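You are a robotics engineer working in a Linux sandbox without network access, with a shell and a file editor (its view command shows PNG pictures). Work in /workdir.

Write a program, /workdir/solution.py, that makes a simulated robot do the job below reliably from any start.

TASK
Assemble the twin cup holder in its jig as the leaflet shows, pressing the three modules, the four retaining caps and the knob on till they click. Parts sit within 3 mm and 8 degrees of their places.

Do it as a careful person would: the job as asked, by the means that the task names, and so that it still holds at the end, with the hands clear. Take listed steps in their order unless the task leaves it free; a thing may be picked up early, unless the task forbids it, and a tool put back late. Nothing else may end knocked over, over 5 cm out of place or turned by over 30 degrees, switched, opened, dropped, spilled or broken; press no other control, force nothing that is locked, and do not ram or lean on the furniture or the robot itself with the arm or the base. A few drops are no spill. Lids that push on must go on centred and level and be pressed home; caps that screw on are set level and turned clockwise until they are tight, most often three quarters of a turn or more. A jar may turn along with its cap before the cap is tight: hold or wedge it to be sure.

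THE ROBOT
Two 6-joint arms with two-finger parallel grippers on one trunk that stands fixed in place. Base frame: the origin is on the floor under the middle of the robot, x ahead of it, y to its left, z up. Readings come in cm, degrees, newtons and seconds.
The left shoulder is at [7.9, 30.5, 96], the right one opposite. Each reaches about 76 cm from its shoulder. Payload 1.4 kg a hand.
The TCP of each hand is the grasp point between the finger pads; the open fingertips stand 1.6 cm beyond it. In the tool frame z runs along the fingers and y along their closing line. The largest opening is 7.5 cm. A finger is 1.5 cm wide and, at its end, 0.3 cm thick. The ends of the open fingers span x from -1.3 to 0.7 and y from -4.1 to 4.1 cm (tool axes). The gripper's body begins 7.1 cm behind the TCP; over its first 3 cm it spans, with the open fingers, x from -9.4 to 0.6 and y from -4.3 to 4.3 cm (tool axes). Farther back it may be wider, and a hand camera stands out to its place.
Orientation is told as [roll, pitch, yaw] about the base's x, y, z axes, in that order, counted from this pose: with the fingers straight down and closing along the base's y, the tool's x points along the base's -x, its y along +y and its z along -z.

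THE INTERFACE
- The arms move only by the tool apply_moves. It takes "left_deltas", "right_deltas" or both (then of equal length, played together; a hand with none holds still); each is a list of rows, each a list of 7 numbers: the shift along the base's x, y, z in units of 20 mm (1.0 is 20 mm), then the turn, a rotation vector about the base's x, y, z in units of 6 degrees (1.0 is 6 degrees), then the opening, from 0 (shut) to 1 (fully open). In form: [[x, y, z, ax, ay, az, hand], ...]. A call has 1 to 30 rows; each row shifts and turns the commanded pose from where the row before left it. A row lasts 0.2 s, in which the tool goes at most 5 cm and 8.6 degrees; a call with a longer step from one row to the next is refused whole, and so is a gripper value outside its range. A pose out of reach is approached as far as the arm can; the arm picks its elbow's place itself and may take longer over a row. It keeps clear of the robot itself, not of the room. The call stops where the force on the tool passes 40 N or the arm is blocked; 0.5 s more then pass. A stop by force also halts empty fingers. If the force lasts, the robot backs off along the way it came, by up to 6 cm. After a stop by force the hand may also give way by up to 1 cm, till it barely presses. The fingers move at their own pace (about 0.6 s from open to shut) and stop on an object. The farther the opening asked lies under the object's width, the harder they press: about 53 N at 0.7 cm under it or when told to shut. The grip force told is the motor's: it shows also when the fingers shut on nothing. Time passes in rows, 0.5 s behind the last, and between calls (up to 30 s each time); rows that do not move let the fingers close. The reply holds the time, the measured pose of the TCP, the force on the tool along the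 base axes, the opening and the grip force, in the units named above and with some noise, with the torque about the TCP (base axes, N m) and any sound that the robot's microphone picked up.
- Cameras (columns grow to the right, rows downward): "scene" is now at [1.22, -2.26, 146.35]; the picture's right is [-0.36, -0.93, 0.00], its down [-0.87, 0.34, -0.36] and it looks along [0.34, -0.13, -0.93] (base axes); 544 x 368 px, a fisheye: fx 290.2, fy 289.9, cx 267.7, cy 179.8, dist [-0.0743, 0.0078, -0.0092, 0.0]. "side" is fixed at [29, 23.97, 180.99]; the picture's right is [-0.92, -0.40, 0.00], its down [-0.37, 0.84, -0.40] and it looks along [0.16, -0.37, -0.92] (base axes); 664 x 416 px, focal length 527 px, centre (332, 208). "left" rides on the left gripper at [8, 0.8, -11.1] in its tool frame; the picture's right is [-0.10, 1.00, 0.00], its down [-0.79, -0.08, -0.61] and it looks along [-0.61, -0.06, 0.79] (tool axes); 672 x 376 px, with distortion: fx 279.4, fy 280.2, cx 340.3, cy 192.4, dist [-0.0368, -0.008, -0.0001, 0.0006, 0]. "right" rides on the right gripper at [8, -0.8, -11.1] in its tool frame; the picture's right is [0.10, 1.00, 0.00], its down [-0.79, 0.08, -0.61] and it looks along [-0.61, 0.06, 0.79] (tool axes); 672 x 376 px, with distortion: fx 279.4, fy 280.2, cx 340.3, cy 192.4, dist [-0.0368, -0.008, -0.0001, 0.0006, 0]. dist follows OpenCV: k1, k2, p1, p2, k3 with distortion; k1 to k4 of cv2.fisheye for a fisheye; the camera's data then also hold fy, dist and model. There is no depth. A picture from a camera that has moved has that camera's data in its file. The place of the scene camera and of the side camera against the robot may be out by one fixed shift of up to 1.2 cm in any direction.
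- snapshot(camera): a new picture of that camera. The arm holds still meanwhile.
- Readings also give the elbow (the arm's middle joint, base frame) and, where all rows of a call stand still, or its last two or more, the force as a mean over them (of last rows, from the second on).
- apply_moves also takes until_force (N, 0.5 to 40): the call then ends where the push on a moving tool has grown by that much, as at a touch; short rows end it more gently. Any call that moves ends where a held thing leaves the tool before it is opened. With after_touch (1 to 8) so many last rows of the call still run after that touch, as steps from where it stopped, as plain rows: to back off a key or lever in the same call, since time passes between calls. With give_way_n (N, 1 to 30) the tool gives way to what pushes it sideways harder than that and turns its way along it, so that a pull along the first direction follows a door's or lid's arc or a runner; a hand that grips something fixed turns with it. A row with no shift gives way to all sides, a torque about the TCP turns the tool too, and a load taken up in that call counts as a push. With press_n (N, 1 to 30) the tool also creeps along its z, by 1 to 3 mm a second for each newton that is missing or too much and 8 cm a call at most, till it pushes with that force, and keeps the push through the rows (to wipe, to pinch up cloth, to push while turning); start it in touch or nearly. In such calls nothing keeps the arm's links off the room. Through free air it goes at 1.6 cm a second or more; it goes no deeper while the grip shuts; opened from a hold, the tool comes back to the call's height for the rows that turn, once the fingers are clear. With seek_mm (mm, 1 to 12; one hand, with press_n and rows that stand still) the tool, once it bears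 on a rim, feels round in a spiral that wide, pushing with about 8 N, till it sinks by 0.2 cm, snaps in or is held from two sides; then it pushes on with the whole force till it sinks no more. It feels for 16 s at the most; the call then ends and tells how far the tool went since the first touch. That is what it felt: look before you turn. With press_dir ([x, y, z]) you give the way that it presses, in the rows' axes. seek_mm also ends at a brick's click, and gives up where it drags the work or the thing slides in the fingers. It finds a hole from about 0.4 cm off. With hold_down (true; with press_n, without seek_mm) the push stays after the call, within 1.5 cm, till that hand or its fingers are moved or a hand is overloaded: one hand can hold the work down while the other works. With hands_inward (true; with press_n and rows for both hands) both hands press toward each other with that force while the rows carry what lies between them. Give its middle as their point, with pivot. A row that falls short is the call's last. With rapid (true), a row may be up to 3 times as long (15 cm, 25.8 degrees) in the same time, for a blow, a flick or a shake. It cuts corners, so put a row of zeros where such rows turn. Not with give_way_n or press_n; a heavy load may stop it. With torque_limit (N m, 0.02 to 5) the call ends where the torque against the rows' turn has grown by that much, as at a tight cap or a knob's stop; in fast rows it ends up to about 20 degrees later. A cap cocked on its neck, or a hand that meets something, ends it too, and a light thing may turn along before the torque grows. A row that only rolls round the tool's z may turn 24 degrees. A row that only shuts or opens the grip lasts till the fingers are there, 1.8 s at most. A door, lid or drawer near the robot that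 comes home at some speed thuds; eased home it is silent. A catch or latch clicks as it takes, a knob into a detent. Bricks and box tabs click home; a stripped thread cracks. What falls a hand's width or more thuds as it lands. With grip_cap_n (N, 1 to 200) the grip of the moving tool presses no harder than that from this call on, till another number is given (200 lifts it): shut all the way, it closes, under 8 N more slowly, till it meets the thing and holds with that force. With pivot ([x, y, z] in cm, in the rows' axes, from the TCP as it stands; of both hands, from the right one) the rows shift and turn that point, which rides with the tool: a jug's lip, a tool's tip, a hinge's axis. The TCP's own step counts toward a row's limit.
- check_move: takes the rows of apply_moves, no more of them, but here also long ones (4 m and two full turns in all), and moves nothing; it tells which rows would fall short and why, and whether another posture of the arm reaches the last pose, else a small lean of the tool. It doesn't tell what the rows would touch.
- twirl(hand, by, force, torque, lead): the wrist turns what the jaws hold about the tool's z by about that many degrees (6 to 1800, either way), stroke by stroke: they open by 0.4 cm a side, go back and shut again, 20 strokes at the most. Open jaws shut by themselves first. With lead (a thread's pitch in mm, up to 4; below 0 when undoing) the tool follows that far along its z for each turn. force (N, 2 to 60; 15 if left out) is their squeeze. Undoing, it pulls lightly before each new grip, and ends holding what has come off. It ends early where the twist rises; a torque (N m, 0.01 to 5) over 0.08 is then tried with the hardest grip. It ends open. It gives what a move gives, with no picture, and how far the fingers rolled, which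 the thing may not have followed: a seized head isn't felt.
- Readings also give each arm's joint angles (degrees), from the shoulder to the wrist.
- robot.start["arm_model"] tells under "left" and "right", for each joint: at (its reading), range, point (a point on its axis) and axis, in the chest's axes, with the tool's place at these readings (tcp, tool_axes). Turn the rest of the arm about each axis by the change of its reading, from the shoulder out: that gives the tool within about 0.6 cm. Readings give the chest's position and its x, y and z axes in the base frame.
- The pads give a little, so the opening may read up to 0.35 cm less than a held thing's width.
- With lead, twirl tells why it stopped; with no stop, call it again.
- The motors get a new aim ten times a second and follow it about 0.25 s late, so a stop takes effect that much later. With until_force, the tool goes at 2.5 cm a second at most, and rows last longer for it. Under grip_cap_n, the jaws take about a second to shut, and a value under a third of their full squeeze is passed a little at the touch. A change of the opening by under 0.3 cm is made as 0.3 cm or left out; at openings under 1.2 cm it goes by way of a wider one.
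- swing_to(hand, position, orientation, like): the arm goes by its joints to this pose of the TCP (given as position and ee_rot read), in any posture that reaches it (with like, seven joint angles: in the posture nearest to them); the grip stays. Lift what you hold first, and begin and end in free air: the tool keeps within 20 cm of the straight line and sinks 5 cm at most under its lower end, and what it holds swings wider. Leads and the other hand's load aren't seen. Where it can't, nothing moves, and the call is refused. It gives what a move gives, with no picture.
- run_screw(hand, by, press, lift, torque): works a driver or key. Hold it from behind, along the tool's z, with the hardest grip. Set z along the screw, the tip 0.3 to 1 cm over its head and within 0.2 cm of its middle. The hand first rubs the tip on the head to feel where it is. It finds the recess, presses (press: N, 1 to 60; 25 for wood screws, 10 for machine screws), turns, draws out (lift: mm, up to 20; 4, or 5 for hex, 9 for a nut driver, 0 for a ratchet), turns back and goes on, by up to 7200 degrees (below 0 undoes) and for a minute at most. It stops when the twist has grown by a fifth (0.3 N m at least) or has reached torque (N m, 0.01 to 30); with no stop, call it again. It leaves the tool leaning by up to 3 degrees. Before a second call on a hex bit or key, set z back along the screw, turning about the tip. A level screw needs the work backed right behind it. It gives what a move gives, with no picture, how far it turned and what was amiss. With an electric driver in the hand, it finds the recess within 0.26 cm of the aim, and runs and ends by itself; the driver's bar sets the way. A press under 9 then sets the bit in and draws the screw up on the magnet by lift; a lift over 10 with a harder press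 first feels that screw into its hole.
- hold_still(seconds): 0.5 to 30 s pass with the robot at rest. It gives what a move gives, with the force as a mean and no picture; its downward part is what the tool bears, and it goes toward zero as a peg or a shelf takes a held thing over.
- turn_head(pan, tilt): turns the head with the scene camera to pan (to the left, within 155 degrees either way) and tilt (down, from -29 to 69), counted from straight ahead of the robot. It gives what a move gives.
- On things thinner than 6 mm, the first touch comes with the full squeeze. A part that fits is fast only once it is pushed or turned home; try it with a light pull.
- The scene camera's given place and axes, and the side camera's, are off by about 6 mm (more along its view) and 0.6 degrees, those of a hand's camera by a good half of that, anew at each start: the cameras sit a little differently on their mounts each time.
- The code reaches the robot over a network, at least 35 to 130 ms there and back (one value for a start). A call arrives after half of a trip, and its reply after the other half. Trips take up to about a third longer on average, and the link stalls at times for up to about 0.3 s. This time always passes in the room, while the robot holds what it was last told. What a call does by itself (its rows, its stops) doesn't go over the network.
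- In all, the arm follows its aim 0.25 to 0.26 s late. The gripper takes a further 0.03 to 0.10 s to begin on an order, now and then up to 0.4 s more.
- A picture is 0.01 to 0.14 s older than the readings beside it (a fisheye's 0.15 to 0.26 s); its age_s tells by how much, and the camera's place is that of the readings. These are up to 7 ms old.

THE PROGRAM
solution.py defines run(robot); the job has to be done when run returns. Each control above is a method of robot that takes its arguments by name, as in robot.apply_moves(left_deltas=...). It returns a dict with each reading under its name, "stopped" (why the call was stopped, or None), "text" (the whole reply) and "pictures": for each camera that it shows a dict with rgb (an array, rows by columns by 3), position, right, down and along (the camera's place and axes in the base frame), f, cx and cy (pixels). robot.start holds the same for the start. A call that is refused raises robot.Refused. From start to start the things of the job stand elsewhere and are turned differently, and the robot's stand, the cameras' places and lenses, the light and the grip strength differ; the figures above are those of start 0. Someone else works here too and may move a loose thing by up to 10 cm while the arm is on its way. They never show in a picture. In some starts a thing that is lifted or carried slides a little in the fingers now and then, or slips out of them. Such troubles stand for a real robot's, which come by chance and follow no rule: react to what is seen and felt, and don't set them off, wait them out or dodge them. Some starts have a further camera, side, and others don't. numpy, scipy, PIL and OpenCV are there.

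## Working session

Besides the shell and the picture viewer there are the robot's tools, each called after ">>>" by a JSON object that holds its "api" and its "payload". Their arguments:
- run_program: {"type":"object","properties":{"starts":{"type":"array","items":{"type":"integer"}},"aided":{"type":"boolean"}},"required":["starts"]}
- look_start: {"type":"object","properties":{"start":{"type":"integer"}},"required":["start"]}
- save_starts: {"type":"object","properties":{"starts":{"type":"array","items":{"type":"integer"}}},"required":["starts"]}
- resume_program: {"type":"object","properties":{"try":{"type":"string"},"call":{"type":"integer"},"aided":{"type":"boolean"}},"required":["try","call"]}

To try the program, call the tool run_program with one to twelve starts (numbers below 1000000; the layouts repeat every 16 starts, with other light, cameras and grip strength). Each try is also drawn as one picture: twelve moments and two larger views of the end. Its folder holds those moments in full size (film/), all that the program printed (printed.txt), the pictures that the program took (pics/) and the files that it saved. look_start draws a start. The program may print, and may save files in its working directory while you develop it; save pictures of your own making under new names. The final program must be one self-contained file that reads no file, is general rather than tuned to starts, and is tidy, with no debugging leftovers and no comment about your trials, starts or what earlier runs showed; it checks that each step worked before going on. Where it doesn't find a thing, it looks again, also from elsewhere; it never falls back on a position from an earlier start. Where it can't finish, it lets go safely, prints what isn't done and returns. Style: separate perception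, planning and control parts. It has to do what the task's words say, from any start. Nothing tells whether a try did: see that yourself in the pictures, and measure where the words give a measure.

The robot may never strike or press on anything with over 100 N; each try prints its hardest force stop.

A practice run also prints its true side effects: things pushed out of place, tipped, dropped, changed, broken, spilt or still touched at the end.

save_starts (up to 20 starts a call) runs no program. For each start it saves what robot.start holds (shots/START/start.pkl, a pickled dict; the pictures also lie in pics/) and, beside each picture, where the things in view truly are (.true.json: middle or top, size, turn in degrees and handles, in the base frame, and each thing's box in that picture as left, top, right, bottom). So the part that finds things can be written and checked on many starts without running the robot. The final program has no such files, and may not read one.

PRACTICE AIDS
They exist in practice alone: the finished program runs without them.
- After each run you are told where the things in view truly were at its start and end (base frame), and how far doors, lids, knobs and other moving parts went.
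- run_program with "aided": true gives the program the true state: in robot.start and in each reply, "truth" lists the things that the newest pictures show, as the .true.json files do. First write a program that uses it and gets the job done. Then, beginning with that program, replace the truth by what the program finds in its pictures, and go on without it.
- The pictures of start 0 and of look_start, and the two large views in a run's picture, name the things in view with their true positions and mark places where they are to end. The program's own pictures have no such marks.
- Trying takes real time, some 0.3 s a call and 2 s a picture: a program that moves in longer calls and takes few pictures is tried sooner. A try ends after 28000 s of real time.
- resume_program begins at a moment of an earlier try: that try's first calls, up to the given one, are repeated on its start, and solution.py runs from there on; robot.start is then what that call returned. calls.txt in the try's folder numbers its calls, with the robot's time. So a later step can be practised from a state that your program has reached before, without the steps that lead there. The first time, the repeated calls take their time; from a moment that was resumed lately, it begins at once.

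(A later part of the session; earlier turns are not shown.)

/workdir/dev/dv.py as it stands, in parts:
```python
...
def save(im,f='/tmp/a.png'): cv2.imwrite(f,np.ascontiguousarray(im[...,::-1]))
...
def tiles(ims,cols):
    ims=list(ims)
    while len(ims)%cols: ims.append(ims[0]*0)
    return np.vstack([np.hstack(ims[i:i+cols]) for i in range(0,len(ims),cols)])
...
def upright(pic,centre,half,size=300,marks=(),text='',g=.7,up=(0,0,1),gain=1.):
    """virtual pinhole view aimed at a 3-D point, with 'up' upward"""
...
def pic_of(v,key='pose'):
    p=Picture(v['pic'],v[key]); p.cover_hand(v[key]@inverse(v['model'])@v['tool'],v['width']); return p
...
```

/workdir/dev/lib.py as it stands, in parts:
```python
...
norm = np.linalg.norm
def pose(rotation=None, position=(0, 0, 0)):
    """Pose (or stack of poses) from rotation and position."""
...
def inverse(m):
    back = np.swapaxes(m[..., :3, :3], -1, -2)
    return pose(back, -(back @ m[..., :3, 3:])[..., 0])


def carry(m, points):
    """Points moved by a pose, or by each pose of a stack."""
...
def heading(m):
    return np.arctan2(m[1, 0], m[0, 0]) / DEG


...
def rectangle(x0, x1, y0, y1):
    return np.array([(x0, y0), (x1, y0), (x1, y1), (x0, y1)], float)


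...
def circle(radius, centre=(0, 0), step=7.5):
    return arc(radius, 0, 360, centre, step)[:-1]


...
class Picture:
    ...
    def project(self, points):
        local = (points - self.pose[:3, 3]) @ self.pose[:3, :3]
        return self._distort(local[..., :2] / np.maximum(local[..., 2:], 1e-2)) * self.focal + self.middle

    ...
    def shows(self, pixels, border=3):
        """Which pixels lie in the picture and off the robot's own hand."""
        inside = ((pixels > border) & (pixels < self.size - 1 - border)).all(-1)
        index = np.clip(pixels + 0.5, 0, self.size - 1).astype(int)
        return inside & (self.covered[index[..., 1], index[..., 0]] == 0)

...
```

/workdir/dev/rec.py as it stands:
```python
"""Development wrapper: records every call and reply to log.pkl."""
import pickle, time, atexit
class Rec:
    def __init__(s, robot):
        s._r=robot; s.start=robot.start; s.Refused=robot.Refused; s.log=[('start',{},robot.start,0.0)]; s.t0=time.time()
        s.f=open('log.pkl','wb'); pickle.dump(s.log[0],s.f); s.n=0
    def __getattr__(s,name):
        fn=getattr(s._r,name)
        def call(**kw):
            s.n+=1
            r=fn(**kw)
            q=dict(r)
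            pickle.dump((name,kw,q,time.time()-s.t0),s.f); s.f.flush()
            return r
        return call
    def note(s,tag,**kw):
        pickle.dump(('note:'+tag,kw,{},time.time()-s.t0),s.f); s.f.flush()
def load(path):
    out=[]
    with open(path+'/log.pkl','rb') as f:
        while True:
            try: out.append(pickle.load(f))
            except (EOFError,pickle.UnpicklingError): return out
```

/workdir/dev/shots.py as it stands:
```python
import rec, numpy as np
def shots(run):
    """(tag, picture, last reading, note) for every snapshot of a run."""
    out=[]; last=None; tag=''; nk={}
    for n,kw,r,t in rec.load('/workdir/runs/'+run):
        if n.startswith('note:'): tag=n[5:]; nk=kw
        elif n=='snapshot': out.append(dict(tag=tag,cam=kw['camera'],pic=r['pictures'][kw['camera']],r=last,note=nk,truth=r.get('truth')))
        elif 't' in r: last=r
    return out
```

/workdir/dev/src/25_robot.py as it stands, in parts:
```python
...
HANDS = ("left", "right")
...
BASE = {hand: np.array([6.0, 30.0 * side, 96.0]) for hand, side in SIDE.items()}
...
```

```bash
cd /workdir/dev && cat > t.py <<'E'
from dv import *
lay=pickle.load(open('lay.pkl','rb'))
for st,(H,P) in sorted(lay.items()):
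    out=[]
    for k,c,yaw,size in P:
        d=[norm(np.array(c[:2])-BASE[h][:2]) for h in HANDS]
        if k=='bezel': l=carry(inverse(H),c); b=f'H({H[0,3]:.0f},{H[1,3]:.0f}) bezel X{l[0]:.1f} Y{l[1]:.1f} yaw{(yaw-heading(H)+180)%360-180:.0f} d{min(d):.0f}'
        elif min(d)>68.5: out.append(f'{k}({c[0]:.0f},{c[1]:.0f}) {min(d):.1f}')
    print(st,b,'|',', '.join(out))
D=pickle.load(open('d008.pkl','rb')); ims=[]; L=[]
for (st,h),(V,H,val,truth) in D.items():
    for i,v in enumerate(V):
        if not v['ok']: continue
        p=pic_of(v)
        for cx,cy in ((-12,-6.5),(12,-6.5)):
            c=carry(H,[cx,cy,-5]); e=carry(inverse(H),p.pose[:3,3])
            if e[1]<-12 and e[0]*np.sign(cx)>14 and p.shows(p.project(c+np.c_[circle(3,step=60),np.zeros(6)])).all(): L.append((norm(p.pose[:3,3]-c),p,c,H,cx))
L.sort(key=lambda l:l[0])
for d,p,c,H,cx in L[:6]:
    M=[(carry(H,np.c_[np.vstack([a+(b-a)*np.linspace(0,1,60)[:,None] for a,b in zip(R,np.roll(R,-1,0))]),np.full(240,z)]),col) for R,z,col in ((rectangle(-13.6,13.6,-7.9,7.9),-6,(255,0,255)),(rectangle(-11.6,11.6,-5.9,5.9),-6,(255,0,0)))]
    ims.append(upright(p,c,5,450,marks=M,g=.7))
save(tiles(ims,3))
E
python t.py
```

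```text
0 H(51,-17) bezel X0.2 Y15.6 yaw0 d62 | finger(70,-1) 70.5
1 H(50,-7) bezel X1.4 Y16.7 yaw-8 d64 | finger(76,8) 72.9
2 H(50,-8) bezel X-2.2 Y20.3 yaw-2 d68 | 
3 H(50,-14) bezel X-2.8 Y14.9 yaw-1 d62 | lamp(75,-36) 69.3
4 H(50,-6) bezel X4.8 Y16.4 yaw167 d63 | ring(71,9) 68.7, finger(74,17) 69.4
5 H(50,-13) bezel X-0.5 Y19.3 yaw4 d65 | mat(79,16) 74.5
6 H(50,-13) bezel X1.5 Y16.5 yaw-6 d62 | finger(79,16) 74.6
7 H(51,-13) bezel X1.2 Y19.0 yaw-1 d66 | finger(74,18) 69.4
8 H(51,-13) bezel X-0.2 Y16.3 yaw-8 d63 | lamp(77,-42) 71.8
9 H(50,-14) bezel X-3.0 Y17.5 yaw1 d64 | 
10 H(50,-23) bezel X0.4 Y18.5 yaw-3 d63 | 
11 H(51,-13) bezel X-0.5 Y17.0 yaw4 d65 | finger(74,16) 69.5
12 H(50,-12) bezel X0.9 Y17.1 yaw0 d63 | charger(76,-42) 71.3
13 H(51,-14) bezel X-5.2 Y14.0 yaw2 d63 | finger(74,10) 70.5
14 H(50,-7) bezel X0.9 Y18.8 yaw13 d67 | 
15 H(49,-12) bezel X-0.4 Y17.9 yaw2 d64 | lamp(77,-41) 71.7
```

View /tmp/a.png

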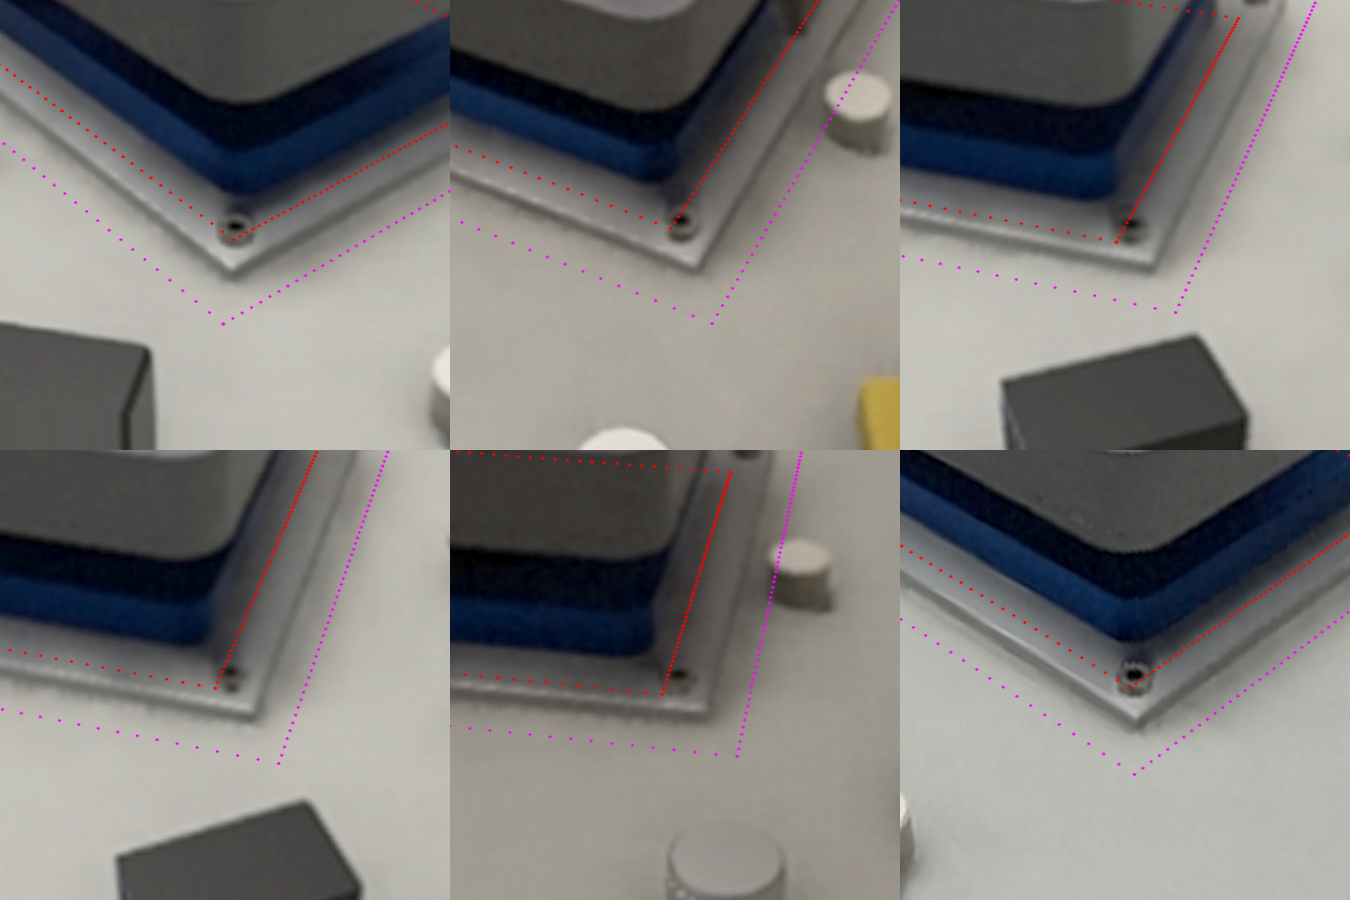

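```bash
cd /workdir; ls -la dev dev/src; wc -l dev/src/*.py
```

```text
dev:
total 98832
drwxr-xr-x 4 agent agent      4096 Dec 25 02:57 .
drwxr-xr-x 7 agent agent      4096 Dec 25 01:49 ..
drwxr-xr-x 2 agent agent      4096 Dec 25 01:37 __pycache__
-rw-r--r-- 1 agent agent       324 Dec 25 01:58 build.py
-rw-r--r-- 1 agent agent      1896 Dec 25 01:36 ctl0.py
-rw-r--r-- 1 agent agent 100998311 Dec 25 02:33 d008.pkl
-rw-r--r-- 1 agent agent      2787 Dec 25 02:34 dims.py
-rw-r--r-- 1 agent agent      5945 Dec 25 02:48 dv.py
-rw-r--r-- 1 agent agent      2334 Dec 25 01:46 em.py
-rw-r--r-- 1 agent agent      3757 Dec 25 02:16 exp_data.py
-rw-r--r-- 1 agent agent       958 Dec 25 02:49 exp_fric.py
-rw-r--r-- 1 agent agent      1847 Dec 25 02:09 fing.pkl
-rw-r--r-- 1 agent agent      3441 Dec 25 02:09 fing.py
-rw-r--r-- 1 agent agent      4760 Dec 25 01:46 hb.pkl
-rw-r--r-- 1 agent agent      5378 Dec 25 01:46 hb.py
-rw-r--r-- 1 agent agent      2186 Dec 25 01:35 kin0.py
-rw-r--r-- 1 agent agent     22317 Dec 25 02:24 lay.pkl
-rw-r--r-- 1 agent agent     72871 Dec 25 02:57 lib.py
-rw-r--r-- 1 agent agent      1022 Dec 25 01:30 mosaic.py
-rw-r--r-- 1 agent agent      1886 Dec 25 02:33 mv.py
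-rw-r--r-- 1 agent agent      2158 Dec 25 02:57 plan_test.py
-rw-r--r-- 1 agent agent       881 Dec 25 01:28 rec.py
-rw-r--r-- 1 agent agent       438 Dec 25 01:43 shots.py
drwxr-xr-x 2 agent agent      4096 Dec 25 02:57 src
-rw-r--r-- 1 agent agent      1273 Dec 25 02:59 t.py
-rw-r--r-- 1 agent agent      1040 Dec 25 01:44 vis0.py

dev/src:
total 104
drwxr-xr-x 2 agent agent 4096 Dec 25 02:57 .
drwxr-xr-x 4 agent agent 4096 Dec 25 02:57 ..
-rw-r--r-- 1 agent agent 3033 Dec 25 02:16 10_geometry.py
-rw-r--r-- 1 agent agent 8580 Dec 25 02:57 20_shapes.py
-rw-r--r-- 1 agent agent 6952 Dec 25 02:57 25_robot.py
-rw-r--r-- 1 agent agent 8136 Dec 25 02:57 30_parts.py
-rw-r--r-- 1 agent agent 8908 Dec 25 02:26 40_edges.py
-rw-r--r-- 1 agent agent 5661 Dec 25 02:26 45_search.py
-rw-r--r-- 1 agent agent 9586 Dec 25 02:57 47_finding.py
-rw-r--r-- 1 agent agent 3867 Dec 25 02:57 50_calibration.py
-rw-r--r-- 1 agent agent 4542 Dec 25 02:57 60_clearance.py
-rw-r--r-- 1 agent agent 8798 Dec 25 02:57 62_grasps.py
-rw-r--r-- 1 agent agent 4808 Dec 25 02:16 70_arm.py
  100 dev/src/10_geometry.py
  172 dev/src/20_shapes.py
  135 dev/src/25_robot.py
  170 dev/src/30_parts.py
  176 dev/src/40_edges.py
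   99 dev/src/45_search.py
  172 dev/src/47_finding.py
   71 dev/src/50_calibration.py
   94 dev/src/60_clearance.py
  161 dev/src/62_grasps.py
   97 dev/src/70_arm.py
 1447 total
```

```bash
cd /workdir/dev/src; cat 10_geometry.py 20_shapes.py 25_robot.py 30_parts.py
```

```text
"""Assembles the twin cup holder in its jig, in the order of the leaflet.

The file has five parts: geometry and models, perception, planning, control, and the job itself.
Lengths are in cm and angles in degrees unless a name says otherwise; poses are 4 x 4 matrices.
"""
import itertools
from dataclasses import dataclass, field

import cv2
import numpy as np
from scipy.spatial.transform import Rotation

# ======================================================================================
# Geometry
# ======================================================================================

DEG = np.pi / 180
X_AXIS, Y_AXIS, Z_AXIS = np.eye(3)
TABLE_Z = 74.0
norm = np.linalg.norm


def pose(rotation=None, position=(0, 0, 0)):
    """Pose (or stack of poses) from rotation and position."""
    rotation = np.eye(3) if rotation is None else np.asarray(rotation)
    position = np.asarray(position, float)
    out = np.zeros(np.broadcast_shapes(rotation.shape[:-2], position.shape[:-1]) + (4, 4))
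    out[..., :3, :3], out[..., :3, 3], out[..., 3, 3] = rotation, position, 1
    return out


def shift(x=0.0, y=0.0, z=0.0):
    return pose(None, (x, y, z))


def inverse(m):
    back = np.swapaxes(m[..., :3, :3], -1, -2)
    return pose(back, -(back @ m[..., :3, 3:])[..., 0])


def carry(m, points):
    """Points moved by a pose, or by each pose of a stack."""
    points = np.asarray(points, float)
    if points.ndim == 1:
        return m[..., :3, :3] @ points + m[..., :3, 3]
    offset = m[:3, 3] if m.ndim == 2 else m[..., None, :3, 3]
    return points @ np.swapaxes(m[..., :3, :3], -1, -2) + offset


def rot(axis, angle):
    """Rotation (or stack of rotations) about the coordinate axis with that index."""
    angle = np.asarray(angle, float) * DEG
    i, j = (axis + 1) % 3, (axis + 2) % 3
    out = np.zeros(angle.shape + (3, 3))
    out[..., axis, axis] = 1
    out[..., i, i] = out[..., j, j] = np.cos(angle)
    out[..., j, i] = np.sin(angle)
    out[..., i, j] = -out[..., j, i]
    return out


def turn(vector):
    return Rotation.from_rotvec(np.asarray(vector, float) * DEG).as_matrix()


def turn_of(rotation):
    return Rotation.from_matrix(rotation).as_rotvec() / DEG


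def nudge(m, step):
    """Pose shifted by step[:3] and turned about its origin by step[3:], in the outer axes."""
    return pose(turn(step[3:]) @ m[:3, :3], m[:3, 3] + step[:3])


def gap(a, b):
    """The step that nudges pose b onto pose a."""
    turned = turn_of(a[..., :3, :3] @ np.swapaxes(b[..., :3, :3], -1, -2))
    return np.concatenate([a[..., :3, 3] - b[..., :3, 3], turned], -1)


def lever(arm):
    """Matrix that gives a body's step at a point from its step at another point, arm before it."""
    out = np.eye(6)
    out[:3, 3:] = np.cross(np.eye(3), arm).T * DEG
    return out


def lifted(m, height):
    return shift(z=height) @ m


def unit(v):
    v = np.asarray(v, float)
    return v / np.maximum(norm(v, axis=-1, keepdims=True), 1e-12)


def heading(m):
    return np.arctan2(m[1, 0], m[0, 0]) / DEG


# ======================================================================================
# Models: shapes
# ======================================================================================

def rectangle(x0, x1, y0, y1):
    return np.array([(x0, y0), (x1, y0), (x1, y1), (x0, y1)], float)


def arc(radius, start, end, centre=(0, 0), step=7.5):
    angles = np.linspace(start, end, int(np.ceil(abs(end - start) / step)) + 1) * DEG
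    return np.c_[np.cos(angles), np.sin(angles)] * radius + centre


def circle(radius, centre=(0, 0), step=7.5):
    return arc(radius, 0, 360, centre, step)[:-1]


def rounded(half_x, half_y, radius):
    corners = [(1, 1), (-1, 1), (-1, -1), (1, -1)]
    return np.vstack([arc(radius, 90 * k, 90 * k + 90, (u * (half_x - radius), v * (half_y - radius)), 15)
                      for k, (u, v) in enumerate(corners)])


class Prism:
    """An outline with holes (all counter-clockwise), drawn out along z from low to high.

    Its lower rim may be bevelled. The frame places it in the shape that it belongs to.
    """

    def __init__(self, outline, low, high, colour, holes=(), frame=None, bevel=0.0, spacing=0.2):
        self.loops = [np.asarray(outline, float)] + [np.asarray(h, float)[::-1] for h in holes]
        self.low, self.high, self.colour, self.bevel, self.spacing = low, high, colour, bevel, spacing
        self.frame = np.eye(4) if frame is None else frame
        self.corner = self.loops[0].min(0) - 1.0
        size = self.loops[0].max(0) + 1.0 - self.corner
        self.cell = max(size.max() / 900, 0.015)
        solid = np.zeros((size[::-1] / self.cell).astype(int) + 1, np.uint8)
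        cv2.fillPoly(solid, [np.int32((loop - self.corner) / self.cell * 16) for loop in self.loops], 1, shift=4)
        outside, inside = (cv2.distanceTransform(m, cv2.DIST_L2, 5) for m in (1 - solid, solid))
        self.field = (outside - inside + solid) * self.cell

    def _flat_distance(self, places):
        cells = (places - self.corner) / self.cell
        inner = np.clip(cells, 0, np.array(self.field.shape[::-1]) - 1)
        index = (inner + 0.5).astype(int)
        return self.field[index[..., 1], index[..., 0]] + norm(cells - inner, axis=-1) * self.cell

    def distance(self, points):
        """Signed distance of points (in the shape's frame) from the prism."""
        local = (points - self.frame[:3, 3]) @ self.frame[:3, :3]
        flat, below = self._flat_distance(local[..., :2]), self.low - local[..., 2]
        found = np.maximum(flat, np.maximum(below, local[..., 2] - self.high))
        return np.maximum(found, (flat + below + self.bevel) * 0.707) if self.bevel else found

    def _rim(self):
        """Points along the outline and the holes, with the direction and the outward normal there."""
        for loop in self.loops:
            sides = np.roll(loop, -1, 0) - loop
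            ends = np.cumsum(norm(sides, axis=1))
            places = np.arange(self.spacing / 2, ends[-1], self.spacing)
            for place, k in zip(places, np.searchsorted(ends, places)):
                along = unit(np.r_[sides[k], 0])
                yield np.r_[loop[k] + sides[k], 0] - along * (ends[k] - place), along, np.cross(along, Z_AXIS)

    def _heights(self):
        low = self.low + self.bevel
        count = max(1, round((self.high - low) / self.spacing))
        return low + (np.arange(count) + 0.5) / count * (self.high - low)

    def _placed(self, rows, vectors):
        rows = np.array(rows, float)
        rows[:, :3 * vectors] = (rows[:, :3 * vectors].reshape(-1, 3) @ self.frame[:3, :3].T).reshape(len(rows), -1)
        rows[:, :3] += self.frame[:3, 3]
        return rows

    def edges(self):
        """Rows of point, tangent, the normals of the two faces that meet there, and 1 if the edge is round."""
        rows = []
        for point, along, out in self._rim():
            under = unit(out - Z_AXIS) if self.bevel else -Z_AXIS
            rows.append(np.r_[point + self.high * Z_AXIS, along, out, Z_AXIS, 0])
            rows.append(np.r_[point + (self.low + self.bevel) * Z_AXIS, along, out, under, 0])
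            if self.bevel:
                rows.append(np.r_[point + self.low * Z_AXIS - self.bevel * out, along, under, -Z_AXIS, 0])
        for loop in self.loops:
            outs = np.cross(unit(np.c_[np.roll(loop, -1, 0) - loop, np.zeros(len(loop))]), Z_AXIS)
            for k, point in enumerate(loop):
                smooth = outs[k] @ outs[k - 1] > 0.8
                rows += [np.r_[point, z, Z_AXIS, outs[k], outs[k - 1], smooth] for z in self._heights()]
        return self._placed(rows, 4)

    def skin(self):
        """Rows of point and normal, spread over the faces."""
        rows = [np.r_[point + z * Z_AXIS, out] for point, _, out in self._rim() for z in self._heights()]
        low, high = self.loops[0].min(0), self.loops[0].max(0)
        lines = [np.linspace(a, b, 2 * max(1, round((b - a) / self.spacing)) + 1)[1::2] for a, b in zip(low, high)]
        grid = np.stack(np.meshgrid(*lines), -1).reshape(-1, 2)
        rows += [[*place, z, 0, 0, up] for place in grid[self._flat_distance(grid) < -0.05]
                 for z, up in ((self.high, 1), (self.low, -1))]
        return self._placed(rows, 2)

    def vertices(self):
        return carry(self.frame, np.vstack([np.c_[self.loops[0], np.full(len(self.loops[0]), z)]
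                                            for z in (self.low, self.high)]))


class Shape:
    """A rigid body made of prisms, with the edges and the coloured skin that a camera can see of it."""

    def __init__(self, *prisms):
        self.prisms = prisms
        self.vertices = np.vstack([p.vertices() for p in prisms])
        self.centre = (self.vertices.min(0) + self.vertices.max(0)) / 2
        self.radius = norm(self.vertices - self.centre, axis=1).max()
        skins = [p.skin() for p in prisms]
        rows, colours = np.vstack(skins), np.repeat([p.colour for p in prisms], [len(s) for s in skins])
        outer = self.distance(rows[:, :3] + 0.04 * rows[:, 3:]) > 0.02
        self.skin, self.skin_normals, self.colours = rows[outer, :3], rows[outer, 3:], colours[outer]
        self._sample()

    def _sample(self):
        rows = np.vstack([p.edges() for p in self.prisms])
        # Edges that lie within the body or in a flat part of its skin don't show.
        first, second = rows[:, 6:9], rows[:, 9:12]
        probes = [rows[:, :3] + 0.06 * unit(v) for v in (first + second, first - second, second - first)]
        buried = np.array([self.distance(p) < 0 for p in probes])
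        sharp = (first * second).sum(1) < 0.5
        rows = rows[~buried[0] & ((buried[1] == buried[2]) | ~sharp)]
        self.points, self.tangents = rows[:, :3], rows[:, 3:6]
        self.normals, self.round = rows[:, 6:12].reshape(-1, 2, 3), rows[:, 12] > 0

    def distance(self, points):
        return np.min([p.distance(points) for p in self.prisms], axis=0)

    def hides(self, points, eye):
        """Which of the points the body hides from the eye (all in the shape's frame)."""
        rays = unit(eye - points)
        middle = ((self.centre - points) * rays).sum(1)
        chord = self.radius ** 2 - (norm(self.centre - points, axis=1) ** 2 - middle ** 2)
        near = np.flatnonzero((chord > 0) & (middle > -self.radius))
        hidden = np.zeros(len(points), bool)
        travelled = np.maximum(middle[near] - np.sqrt(chord[near]), 0.08)
        end = middle[near] + np.sqrt(chord[near])
        for _ in range(40):
            if not len(near):
                break
            free = self.distance(points[near] + rays[near] * travelled[:, None])
            hidden[near] = free < -0.02
            travelled = travelled + np.maximum(free, 0.06)
            going = ~hidden[near] & (travelled < end)
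            near, travelled, end = near[going], travelled[going], end[going]
        return hidden

    def seen_edges(self, eye):
        """Indices of the edge points that show from the eye."""
        facing = (self.normals * unit(eye - self.points)[:, None]).sum(2) > 0
        index = np.flatnonzero(np.where(self.round, facing[:, 0] != facing[:, 1], facing.any(1)))
        return index[~self.hides(self.points[index], eye)]


class Stencil(Shape):
    """A body that is matched in pictures by the upper rims of its first prism alone."""

    def _sample(self):
        rows = self.prisms[0].edges()
        rows = rows[rows[:, 11] > 0.9]
        self.points, self.tangents = rows[:, :3], rows[:, 3:6]

    def seen_edges(self, eye):
        return np.arange(len(self.points))


# ======================================================================================
# Models: the robot
# ======================================================================================
# Joints are counted alike for both arms: azimuth, shoulder, elbow, wrist pitch, wrist side, roll.

HANDS = ("left", "right")
SIDE = {"left": 1, "right": -1}
BASE = {hand: np.array([6.0, 30.0 * side, 96.0]) for hand, side in SIDE.items()}
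SHOULDER_OUT, UPPER_ARM, FOREARM, WRIST, HAND, TCP_OUT = 2.0, 26.4, 25.22, 7.4, 16.64, 4.39
ELBOW_STRAIGHT = 13.79
JOINT_LOW = np.array([-148, -88, ELBOW_STRAIGHT, -88, -88, -118.0])
JOINT_HIGH = np.array([148, 118, 175, 88, 88, 118.0])
STIFFNESS = np.array([80, 80, 80, 10, 10, 10.0]) * DEG      # N m per degree
FINGERS_DOWN = np.diag([-1.0, 1.0, -1.0])
MAX_OPENING = 7.5
TIP = np.array([0.05, 0.0, 1.6])                            # middle of the fingertips, in the tool frame
PAD = np.array([0.05, 0.0, 1.2])                            # where the fingertips pinch a part


def links(hand, q):
    """Shoulder, elbow, pitch joint and wrist centre, the frame of the wrist link, and the tool's pose."""
    azimuth, shoulder, elbow, pitch, side, roll = np.moveaxis(np.asarray(q, float), -1, 0)
    plane = rot(2, azimuth)
    p1 = BASE[hand] + plane[..., 0] * SHOULDER_OUT
    p2 = p1 + (plane @ rot(1, shoulder))[..., 2] * UPPER_ARM
    p3 = p2 + (plane @ rot(1, shoulder + elbow - ELBOW_STRAIGHT))[..., 2] * FOREARM
    wrist = plane @ rot(1, shoulder + elbow + pitch - 180)
    p4 = p3 - wrist[..., 2] * WRIST
    palm = wrist @ rot(0, side) @ rot(2, roll)
    return (p1, p2, p3, p4), wrist, pose(palm @ FINGERS_DOWN, p4 + palm @ np.array([-TCP_OUT, 0, -HAND]))


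def forward(hand, q):
    return links(hand, q)[2]


def backward(hand, tool):
    """Joint angles for a tool pose or a stack of them; NaN where it is out of reach."""
    palm = tool[..., :3, :3] @ FINGERS_DOWN
    centre = tool[..., :3, 3] - palm @ np.array([-TCP_OUT, 0, -HAND]) - BASE[hand]
    azimuth = np.arctan2(centre[..., 1], centre[..., 0]) / DEG
    rest = rot(2, -azimuth) @ palm
    side = np.arcsin(np.clip(-rest[..., 1, 2], -1, 1))
    lean = np.arctan2(rest[..., 0, 2], rest[..., 2, 2])
    roll = np.arctan2(rest[..., 1, 0], rest[..., 1, 1])
    out = np.hypot(centre[..., 0], centre[..., 1]) - SHOULDER_OUT + WRIST * np.sin(lean)
    up = centre[..., 2] + WRIST * np.cos(lean)
    with np.errstate(invalid="ignore"):
        bend = np.arccos((out ** 2 + up ** 2 - UPPER_ARM ** 2 - FOREARM ** 2) / (2 * UPPER_ARM * FOREARM))
    shoulder = np.arctan2(out, up) - np.arctan2(FOREARM * np.sin(bend), UPPER_ARM + FOREARM * np.cos(bend))
    elbow = bend + ELBOW_STRAIGHT * DEG
    return np.stack([azimuth * DEG, shoulder, elbow, lean + np.pi - shoulder - elbow, side, roll], -1) / DEG


def joint_axes(hand, q):
    """A point on each joint's axis and its direction, the wrist link's frame, and the tool's pose."""
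    (p1, p2, p3, p4), wrist, tool = links(hand, q)
    across = wrist[..., 1]
    axes = np.stack([Z_AXIS + 0 * across, across, across, across, wrist[..., 0], -tool[..., :3, 2]], -2)
    return np.stack([BASE[hand] + 0 * p1, p1, p2, p3, p4, p4], -2), axes, wrist, tool


def torques_for(hand, q, force, point):
    """Joint torques (N m) with which the arm puts that force on a point."""
    points, axes, _, _ = joint_axes(hand, q)
    return (np.cross(point - points, force) * axes).sum(-1) / 100


def weight_torques(hand, q):
    """Rough torques (N m) of the arm's own weight about its joints."""
    points, axes, wrist, tool = joint_axes(hand, q)
    p1, p2, p3, p4 = (points[..., k, :] for k in range(1, 5))
    masses = ((1.47, (p1 + p2) / 2), (0.98, (p2 + p3) / 2), (0.47, p3 - 5.5 * wrist[..., 2]), (0.4, p4),
              (0.6, carry(tool, [-3.4, 0, -8.6])))
    total = np.zeros(np.shape(q))
    for last, (mass, centre) in enumerate(masses, 2):
        moment = np.cross(centre[..., None, :] - points, -9.81 * mass * Z_AXIS)
        total[..., :last] += (moment * axes).sum(-1)[..., :last] / 100
    return total


def camera_mount(hand):
    """Nominal pose of the hand's camera in the tool frame."""
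    angles = [90 + 7.08 * SIDE[hand], -37.56, 4.32 * SIDE[hand]]
    return pose(Rotation.from_euler("zyx", angles, degrees=True).as_matrix(), (8.0, 0.8 * SIDE[hand], -11.1))


def attitude(yaw, lean=0.0, sideways=0.0):
    """Tool axes with the fingers down, turned by yaw and leaning away from the hand's camera."""
    return rot(2, yaw) @ rot(1, -np.asarray(lean, float)) @ rot(0, sideways) @ FINGERS_DOWN


# Outlines of one finger in the tool frame, with the jaws shut: the outer edge of the face toward
# the camera, and the far edge of the gripping face.
FINGER_FRONT = np.array([(0.62, y, z) for y, z in ((0.31, 1.2), (0.49, 0.2), (0.65, -0.8), (0.96, -1.8),
                                                   (1.4, -2.8), (1.81, -3.8), (2.23, -4.8), (2.54, -5.8))])
FINGER_BACK = np.array([(-0.71, 0, 1.19), (-1.24, 0, 0.59), (-1.75, 0, 0.01), (-2.65, 0.07, -0.93),
                        (-3.41, 0.12, -1.78), (-4.05, 0.16, -2.49)])
FINGER_POINT = np.vstack([FINGER_FRONT[:3], FINGER_BACK[:4], [(x, y, 1.6) for x in (0.6, -0.5) for y in (0, 0.27)],
                          [(0.6, 0, -0.7)]])
FINGER_ROOT = np.vstack([FINGER_FRONT[2:], FINGER_BACK[3:],
                         [(0.6, 0, -0.7), (-5.6, 0.2, -3.0), (-5.6, 1.5, -7.0), (0.6, 0.2, -7.0), (0.6, 2.6, -6.7)]])


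def finger_cloud():
    """Points on one shut finger, from its tip to the gripper's body."""
    sections = [(1.6, -0.5, 0.3), (1.2, -0.75, 0.32), (0.7, -1.2, 0.4), (0.1, -1.75, 0.5), (-0.7, -2.6, 0.65),
                (-1.6, -3.8, 0.9), (-2.5, -5.2, 1.3), (-3.4, -7.7, 1.65)]
    points = []
    for z, back, thick in sections:
        points += [(0.62, 0, z), (back, 0, z)]
        points += [(x, thick, z) for x in np.linspace(0.62, back, 3 if z > -1 else 4)]
    return np.array(points)


FINGER_CLOUD = finger_cloud()
BODY_CLOUD = np.array([*itertools.product((-9.4, -6.0, -2.7, 0.6), (-4.3, -1.5, 1.5, 4.3), (-7.1,)),
                       *itertools.product((-9.4, 0.6), (-4.3, 4.3), (-10.0,)),
                       *itertools.product((-9.4,), (-2.0, 0.0, 2.0), (-3.6,)),
                       *itertools.product((7.5, 10.0), (-2.0, 0.0, 2.0), (-11.3,)), (4.0, 0.0, -11.0)])
WRIST_CLOUD = np.array([*itertools.product((-4.0, 10.0), (-3.0, 3.0), (-3.5, 3.5)), (0, -5, 7.4), (0, 5, 7.4)])


def on_both_fingers(points, opening):
    """The points of one shut finger, on either finger at that opening."""
    opened = points + np.multiply.outer(opening, Y_AXIS)[..., None, :] / 2
    return np.stack([opened, opened * (1, -1, 1)], -3)


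def finger_points(tools, openings):
    """Points on both fingers, for a tool pose and its opening or for stacks of them."""
    points = on_both_fingers(FINGER_CLOUD, openings)
    return carry(tools, points.reshape(*points.shape[:-3], 2 * len(FINGER_CLOUD), 3))


# ======================================================================================
# Models: the cup holder
# ======================================================================================
# The housing's frame lies in the middle of its top face: x to the right, y to the back, z up.
# A part's frame lies in the middle of its underside, as it stands when fitted.

HOUSING_TOP = TABLE_Z + 6.0
WELL_X, WELL_RADIUS, WELL_DEPTH, POCKET_DEPTH = 5.7, 3.7, 5.0, 2.05
POSTS = [(x, y) for y in (4.4, -4.4) for x in (-10.0, 10.0)]
POCKET_ANGLES = {-1: (90, 180, 270), 1: (0, 90, 270)}
UPRIGHT_PROFILE = pose(rot(0, 90))      # lets a prism's outline stand in the x-z plane


def well_outline(side):
    half = [(3.673, 0.447), (4.055, 0.447), (4.055, 0.933), (5.445, 0.933)]
    pocket = np.array([(x, -y) for x, y in half] + half[::-1])
    pieces = []
    for angle in (0, 90, 180, 270):
        flat = rot(2, angle)[:2, :2]
        pieces.append(pocket @ flat.T if angle in POCKET_ANGLES[side] else flat[:, :1].T * WELL_RADIUS)
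        pieces.append(arc(WELL_RADIUS, angle + 12, angle + 78))
    return np.vstack(pieces) + (side * WELL_X, 0)


def housing_shape():
    outline = rounded(11.6, 5.9, 1.2)
    holes = [well_outline(-1), well_outline(1), rectangle(-0.735, 0.735, -1.035, 1.035),
             rectangle(-0.93, 0.93, 3.07, 4.93), rectangle(-1.24, 1.24, -5.04, -2.96)]
    wells = [circle(WELL_RADIUS, (x, 0)) for x in (-WELL_X, WELL_X)]
    floor = TABLE_Z - HOUSING_TOP
    prisms = [Prism(outline, -POCKET_DEPTH, 0, "grey", holes, spacing=0.25),
              Prism(outline, -WELL_DEPTH, -POCKET_DEPTH, "grey", wells),
              Prism(outline, floor, -WELL_DEPTH, "grey"),
              Prism(rectangle(-13.6, 13.6, -7.9, 7.9), floor, floor + 1.0, "grey")]
    for place in POSTS:
        prisms += [Prism(circle(0.68, place), 0, 0.8, "grey"), Prism(circle(0.3, place), 0.8, 2.5, "grey")]
    for x, angle in itertools.product((-WELL_X, WELL_X), (45, 135, 225, 315)):
        prisms.append(Prism(rectangle(4.42, 4.67, -0.35, 0.35), 0, 0.4, "grey", frame=pose(rot(2, angle), (x, 0, 0))))
    return Stencil(*prisms)


def mat_shape():
    half_moon = arc(2.46, -78, 78)
    return Shape(Prism(circle(3.55), 0, 0.9, "blue", [half_moon, -half_moon], bevel=0.2))


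def finger_shape():
    body = [(-0.65, 0), (0.65, 0), (0.65, 2.05), (0.15, 2.05), (0.15, 2.86), (-0.65, 2.86)]
    return Shape(Prism(body, -0.9, 0.9, "orange", frame=UPRIGHT_PROFILE),
                 Prism(circle(0.92, (0.75, 1.03), 30), -0.39, 0.39, "dark", frame=UPRIGHT_PROFILE))


def dimmer_shape():
    return Shape(Prism(rectangle(-0.9, 0.9, -0.9, 0.9), 0, 2.86, "green", bevel=0.1),
                 Prism(circle(0.29), 2.86, 4.55, "plain"))


def lamp_shape():
    return Shape(Prism(rectangle(-0.7, 0.7, -1.0, 1.0), 0, 2.86, "yellow", bevel=0.1),
                 Prism(rectangle(-0.71, 0.71, -0.27, 0.27), 2.1, 2.58, "plain"))


def charger_shape():
    return Shape(Prism(rectangle(-1.2, 1.2, -1.0, 1.0), 0, 3.99, "dark", bevel=0.1),
                 Prism(rectangle(-1.2, 1.2, -1.0, 1.0), 3.95, 4.0, "blue", [rectangle(-0.95, 0.95, -0.75, 0.75)]))


def ring_shape():
    return Shape(Prism(circle(4.35), 0, 0.8, "plain", [circle(3.75)], bevel=0.1))


def bezel_shape():
    holes = [circle(3.83, (x, 0)) for x in (-WELL_X, WELL_X)] + [circle(0.37, place) for place in POSTS]
    holes += [circle(0.45, (0, 4)), rectangle(-1.32, 1.32, -5.12, -2.88)]
    return Shape(Prism(rounded(11.6, 5.9, 1.2), 0, 0.8, "dark", holes, spacing=0.25))


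def cap_shape():
    return Shape(Prism(circle(0.79), 0, 1.2, "plain", bevel=0.1, spacing=0.15))


def knob_shape():
    return Shape(Prism(circle(1.04), 0, 1.5, "plain", bevel=0.1, spacing=0.15))


@dataclass
class Grip:
    """A way to pinch a part: the closing direction, the width, the point between the pads, and its drawback."""
    axis: np.ndarray
    width: float
    point: tuple
    cost: float = 0.0


@dataclass(eq=False)
class Kind:
    """A kind of part: its shape, its places in the housing, how it can lie and where it can be gripped."""
    name: str
    shape: Shape
    places: list
    folds: int          # its symmetry about z; 0 if it is round
    downs: list         # the directions in its frame that point down when it lies stably, upright first
    grips: list
    entry: float        # how far above its place it first meets the housing
    spare: float = 0.0  # how far above its place it may be let go
    clicks: bool = False

    def __post_init__(self):
        self.colour, self.height = self.shape.prisms[0].colour, self.shape.vertices[:, 2].max()
        self.symmetries = pose(rot(2, np.arange(0, 360, 360 / (self.folds or 24))))
        self.rests = []
        for down in self.downs:
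            axis = np.cross(down, -Z_AXIS)
            lying = turn(90 * axis if axis.any() else 180 * X_AXIS * (down[2] > 0))
            middle = lying @ self.shape.centre
            self.rests.append(pose(lying, (-middle[0], -middle[1], TABLE_Z - (self.shape.vertices @ lying[2]).min())))

    def lying(self, rest, yaw, place):
        """Its pose on the table in one of its rests, with its middle over a place."""
        return pose(rot(2, yaw), (place[0], place[1], 0)) @ self.rests[rest]

    def yaws(self, rest, step):
        """The unlike turns that it can have in one of its rests."""
        if not self.downs[rest][2]:
            return np.arange(0, 360, step)
        return np.arange(0, 360 / self.folds, step) if self.folds else np.zeros(1)


def kinds_of_parts():
    """The kinds of parts by name, in the order of the leaflet."""
    x, y, z = np.eye(3)
    pockets = [pose(rot(2, angle), (side * WELL_X, 0, -POCKET_DEPTH)) @ pose(rot(2, 180), (4.75, 0, 0))
               for side, angles in POCKET_ANGLES.items() for angle in angles]

    def flat(angle, width, middle, cost=0.0, centre=(0, 0, 0)):
        axis = rot(2, angle) @ x
        return [Grip(axis, width, centre + axis * middle + z * height, cost) for height in (0.45, 0.58, 0.7)]

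    def tall(axis, width, heights):
        return [Grip(axis, width, (0, 0, height), cost) for height, cost in zip(heights, (0.6, 0.3, 0, 0.3))]

    kinds = [
        Kind("mat", mat_shape(), [shift(s * WELL_X, 0, -WELL_DEPTH) for s in (-1, 1)], 2, [-z],
             flat(0, 1.04, 0) + sum((flat(angle, 1.1, 3.0, 0.5) for angle in (-50, -25, 0, 25, 50)), []),
             WELL_DEPTH, 1.5),
        Kind("grip finger", finger_shape(), pockets, 1, [-z, -x, y, -y, z],
             [Grip(y, 1.8, (-0.2, 0, 2.6), 0.6), Grip(y, 1.8, (-0.1, 0, 2.2), 0.2), Grip(y, 1.8, (0, 0, 1.75)),
              Grip(y, 1.8, (0, 0, 1.0), 0.3), Grip(x, 0.8, (-0.25, 0, 2.6), 0.8), Grip(x, 0.8, (-0.25, 0, 2.8), 1.3)],
             POCKET_DEPTH, 1.0),
        Kind("dimmer", dimmer_shape(), [shift(0, 4, -POCKET_DEPTH)], 4, [-z, x],
             tall(x, 1.8, (2.6, 2.25, 1.75, 0.9)), POCKET_DEPTH, 1.0, True),
        Kind("lamp", lamp_shape(), [shift(0, 0, -POCKET_DEPTH)], 2, [-z, x, y, z],
             tall(x, 1.4, (2.6, 2.25, 1.75, 0.9)) + tall(y, 2.0, (2.6, 2.25, 1.75, 0.9)), POCKET_DEPTH, 1.0, True),
        Kind("charger", charger_shape(), [shift(0, -4, -POCKET_DEPTH)], 2, [-z, y, x, z],
             tall(x, 2.4, (3.5, 2.9, 2.0, 0.9)) + tall(y, 2.0, (3.5, 2.9, 2.0, 0.9)), POCKET_DEPTH, 1.0, True),
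        Kind("ring", ring_shape(), [shift(s * WELL_X) for s in (-1, 1)], 0, [-z], flat(0, 0.62, 4.05), 0.4),
        Kind("bezel", bezel_shape(), [shift(z=0.8)], 1, [-z],
             flat(0, 3.74, 0) + sum((flat(angle, 2.07, 4.865, 2.5, side * WELL_X * x)
                                     for side in (-1, 1) for angle in (90 - 90 * side, 90, -90)), []), 1.7),
        Kind("cap", cap_shape(), [shift(*place, 1.6) for place in POSTS], 0, [-z, z, x],
             [Grip(x, 1.6, (0, 0, 0.75)), Grip(x, 1.6, (0, 0, 0.95), 0.5)], 0.9, 0.0, True),
        Kind("knob", knob_shape(), [shift(0, 4, 1.7)], 0, [-z, z, x],
             [Grip(x, 2.1, (0, 0, 0.85)), Grip(x, 2.1, (0, 0, 1.2), 0.5)], 0.8, 0.0, True)]
    return {kind.name: kind for kind in kinds}


HOUSING = housing_shape()
KINDS = kinds_of_parts()
```

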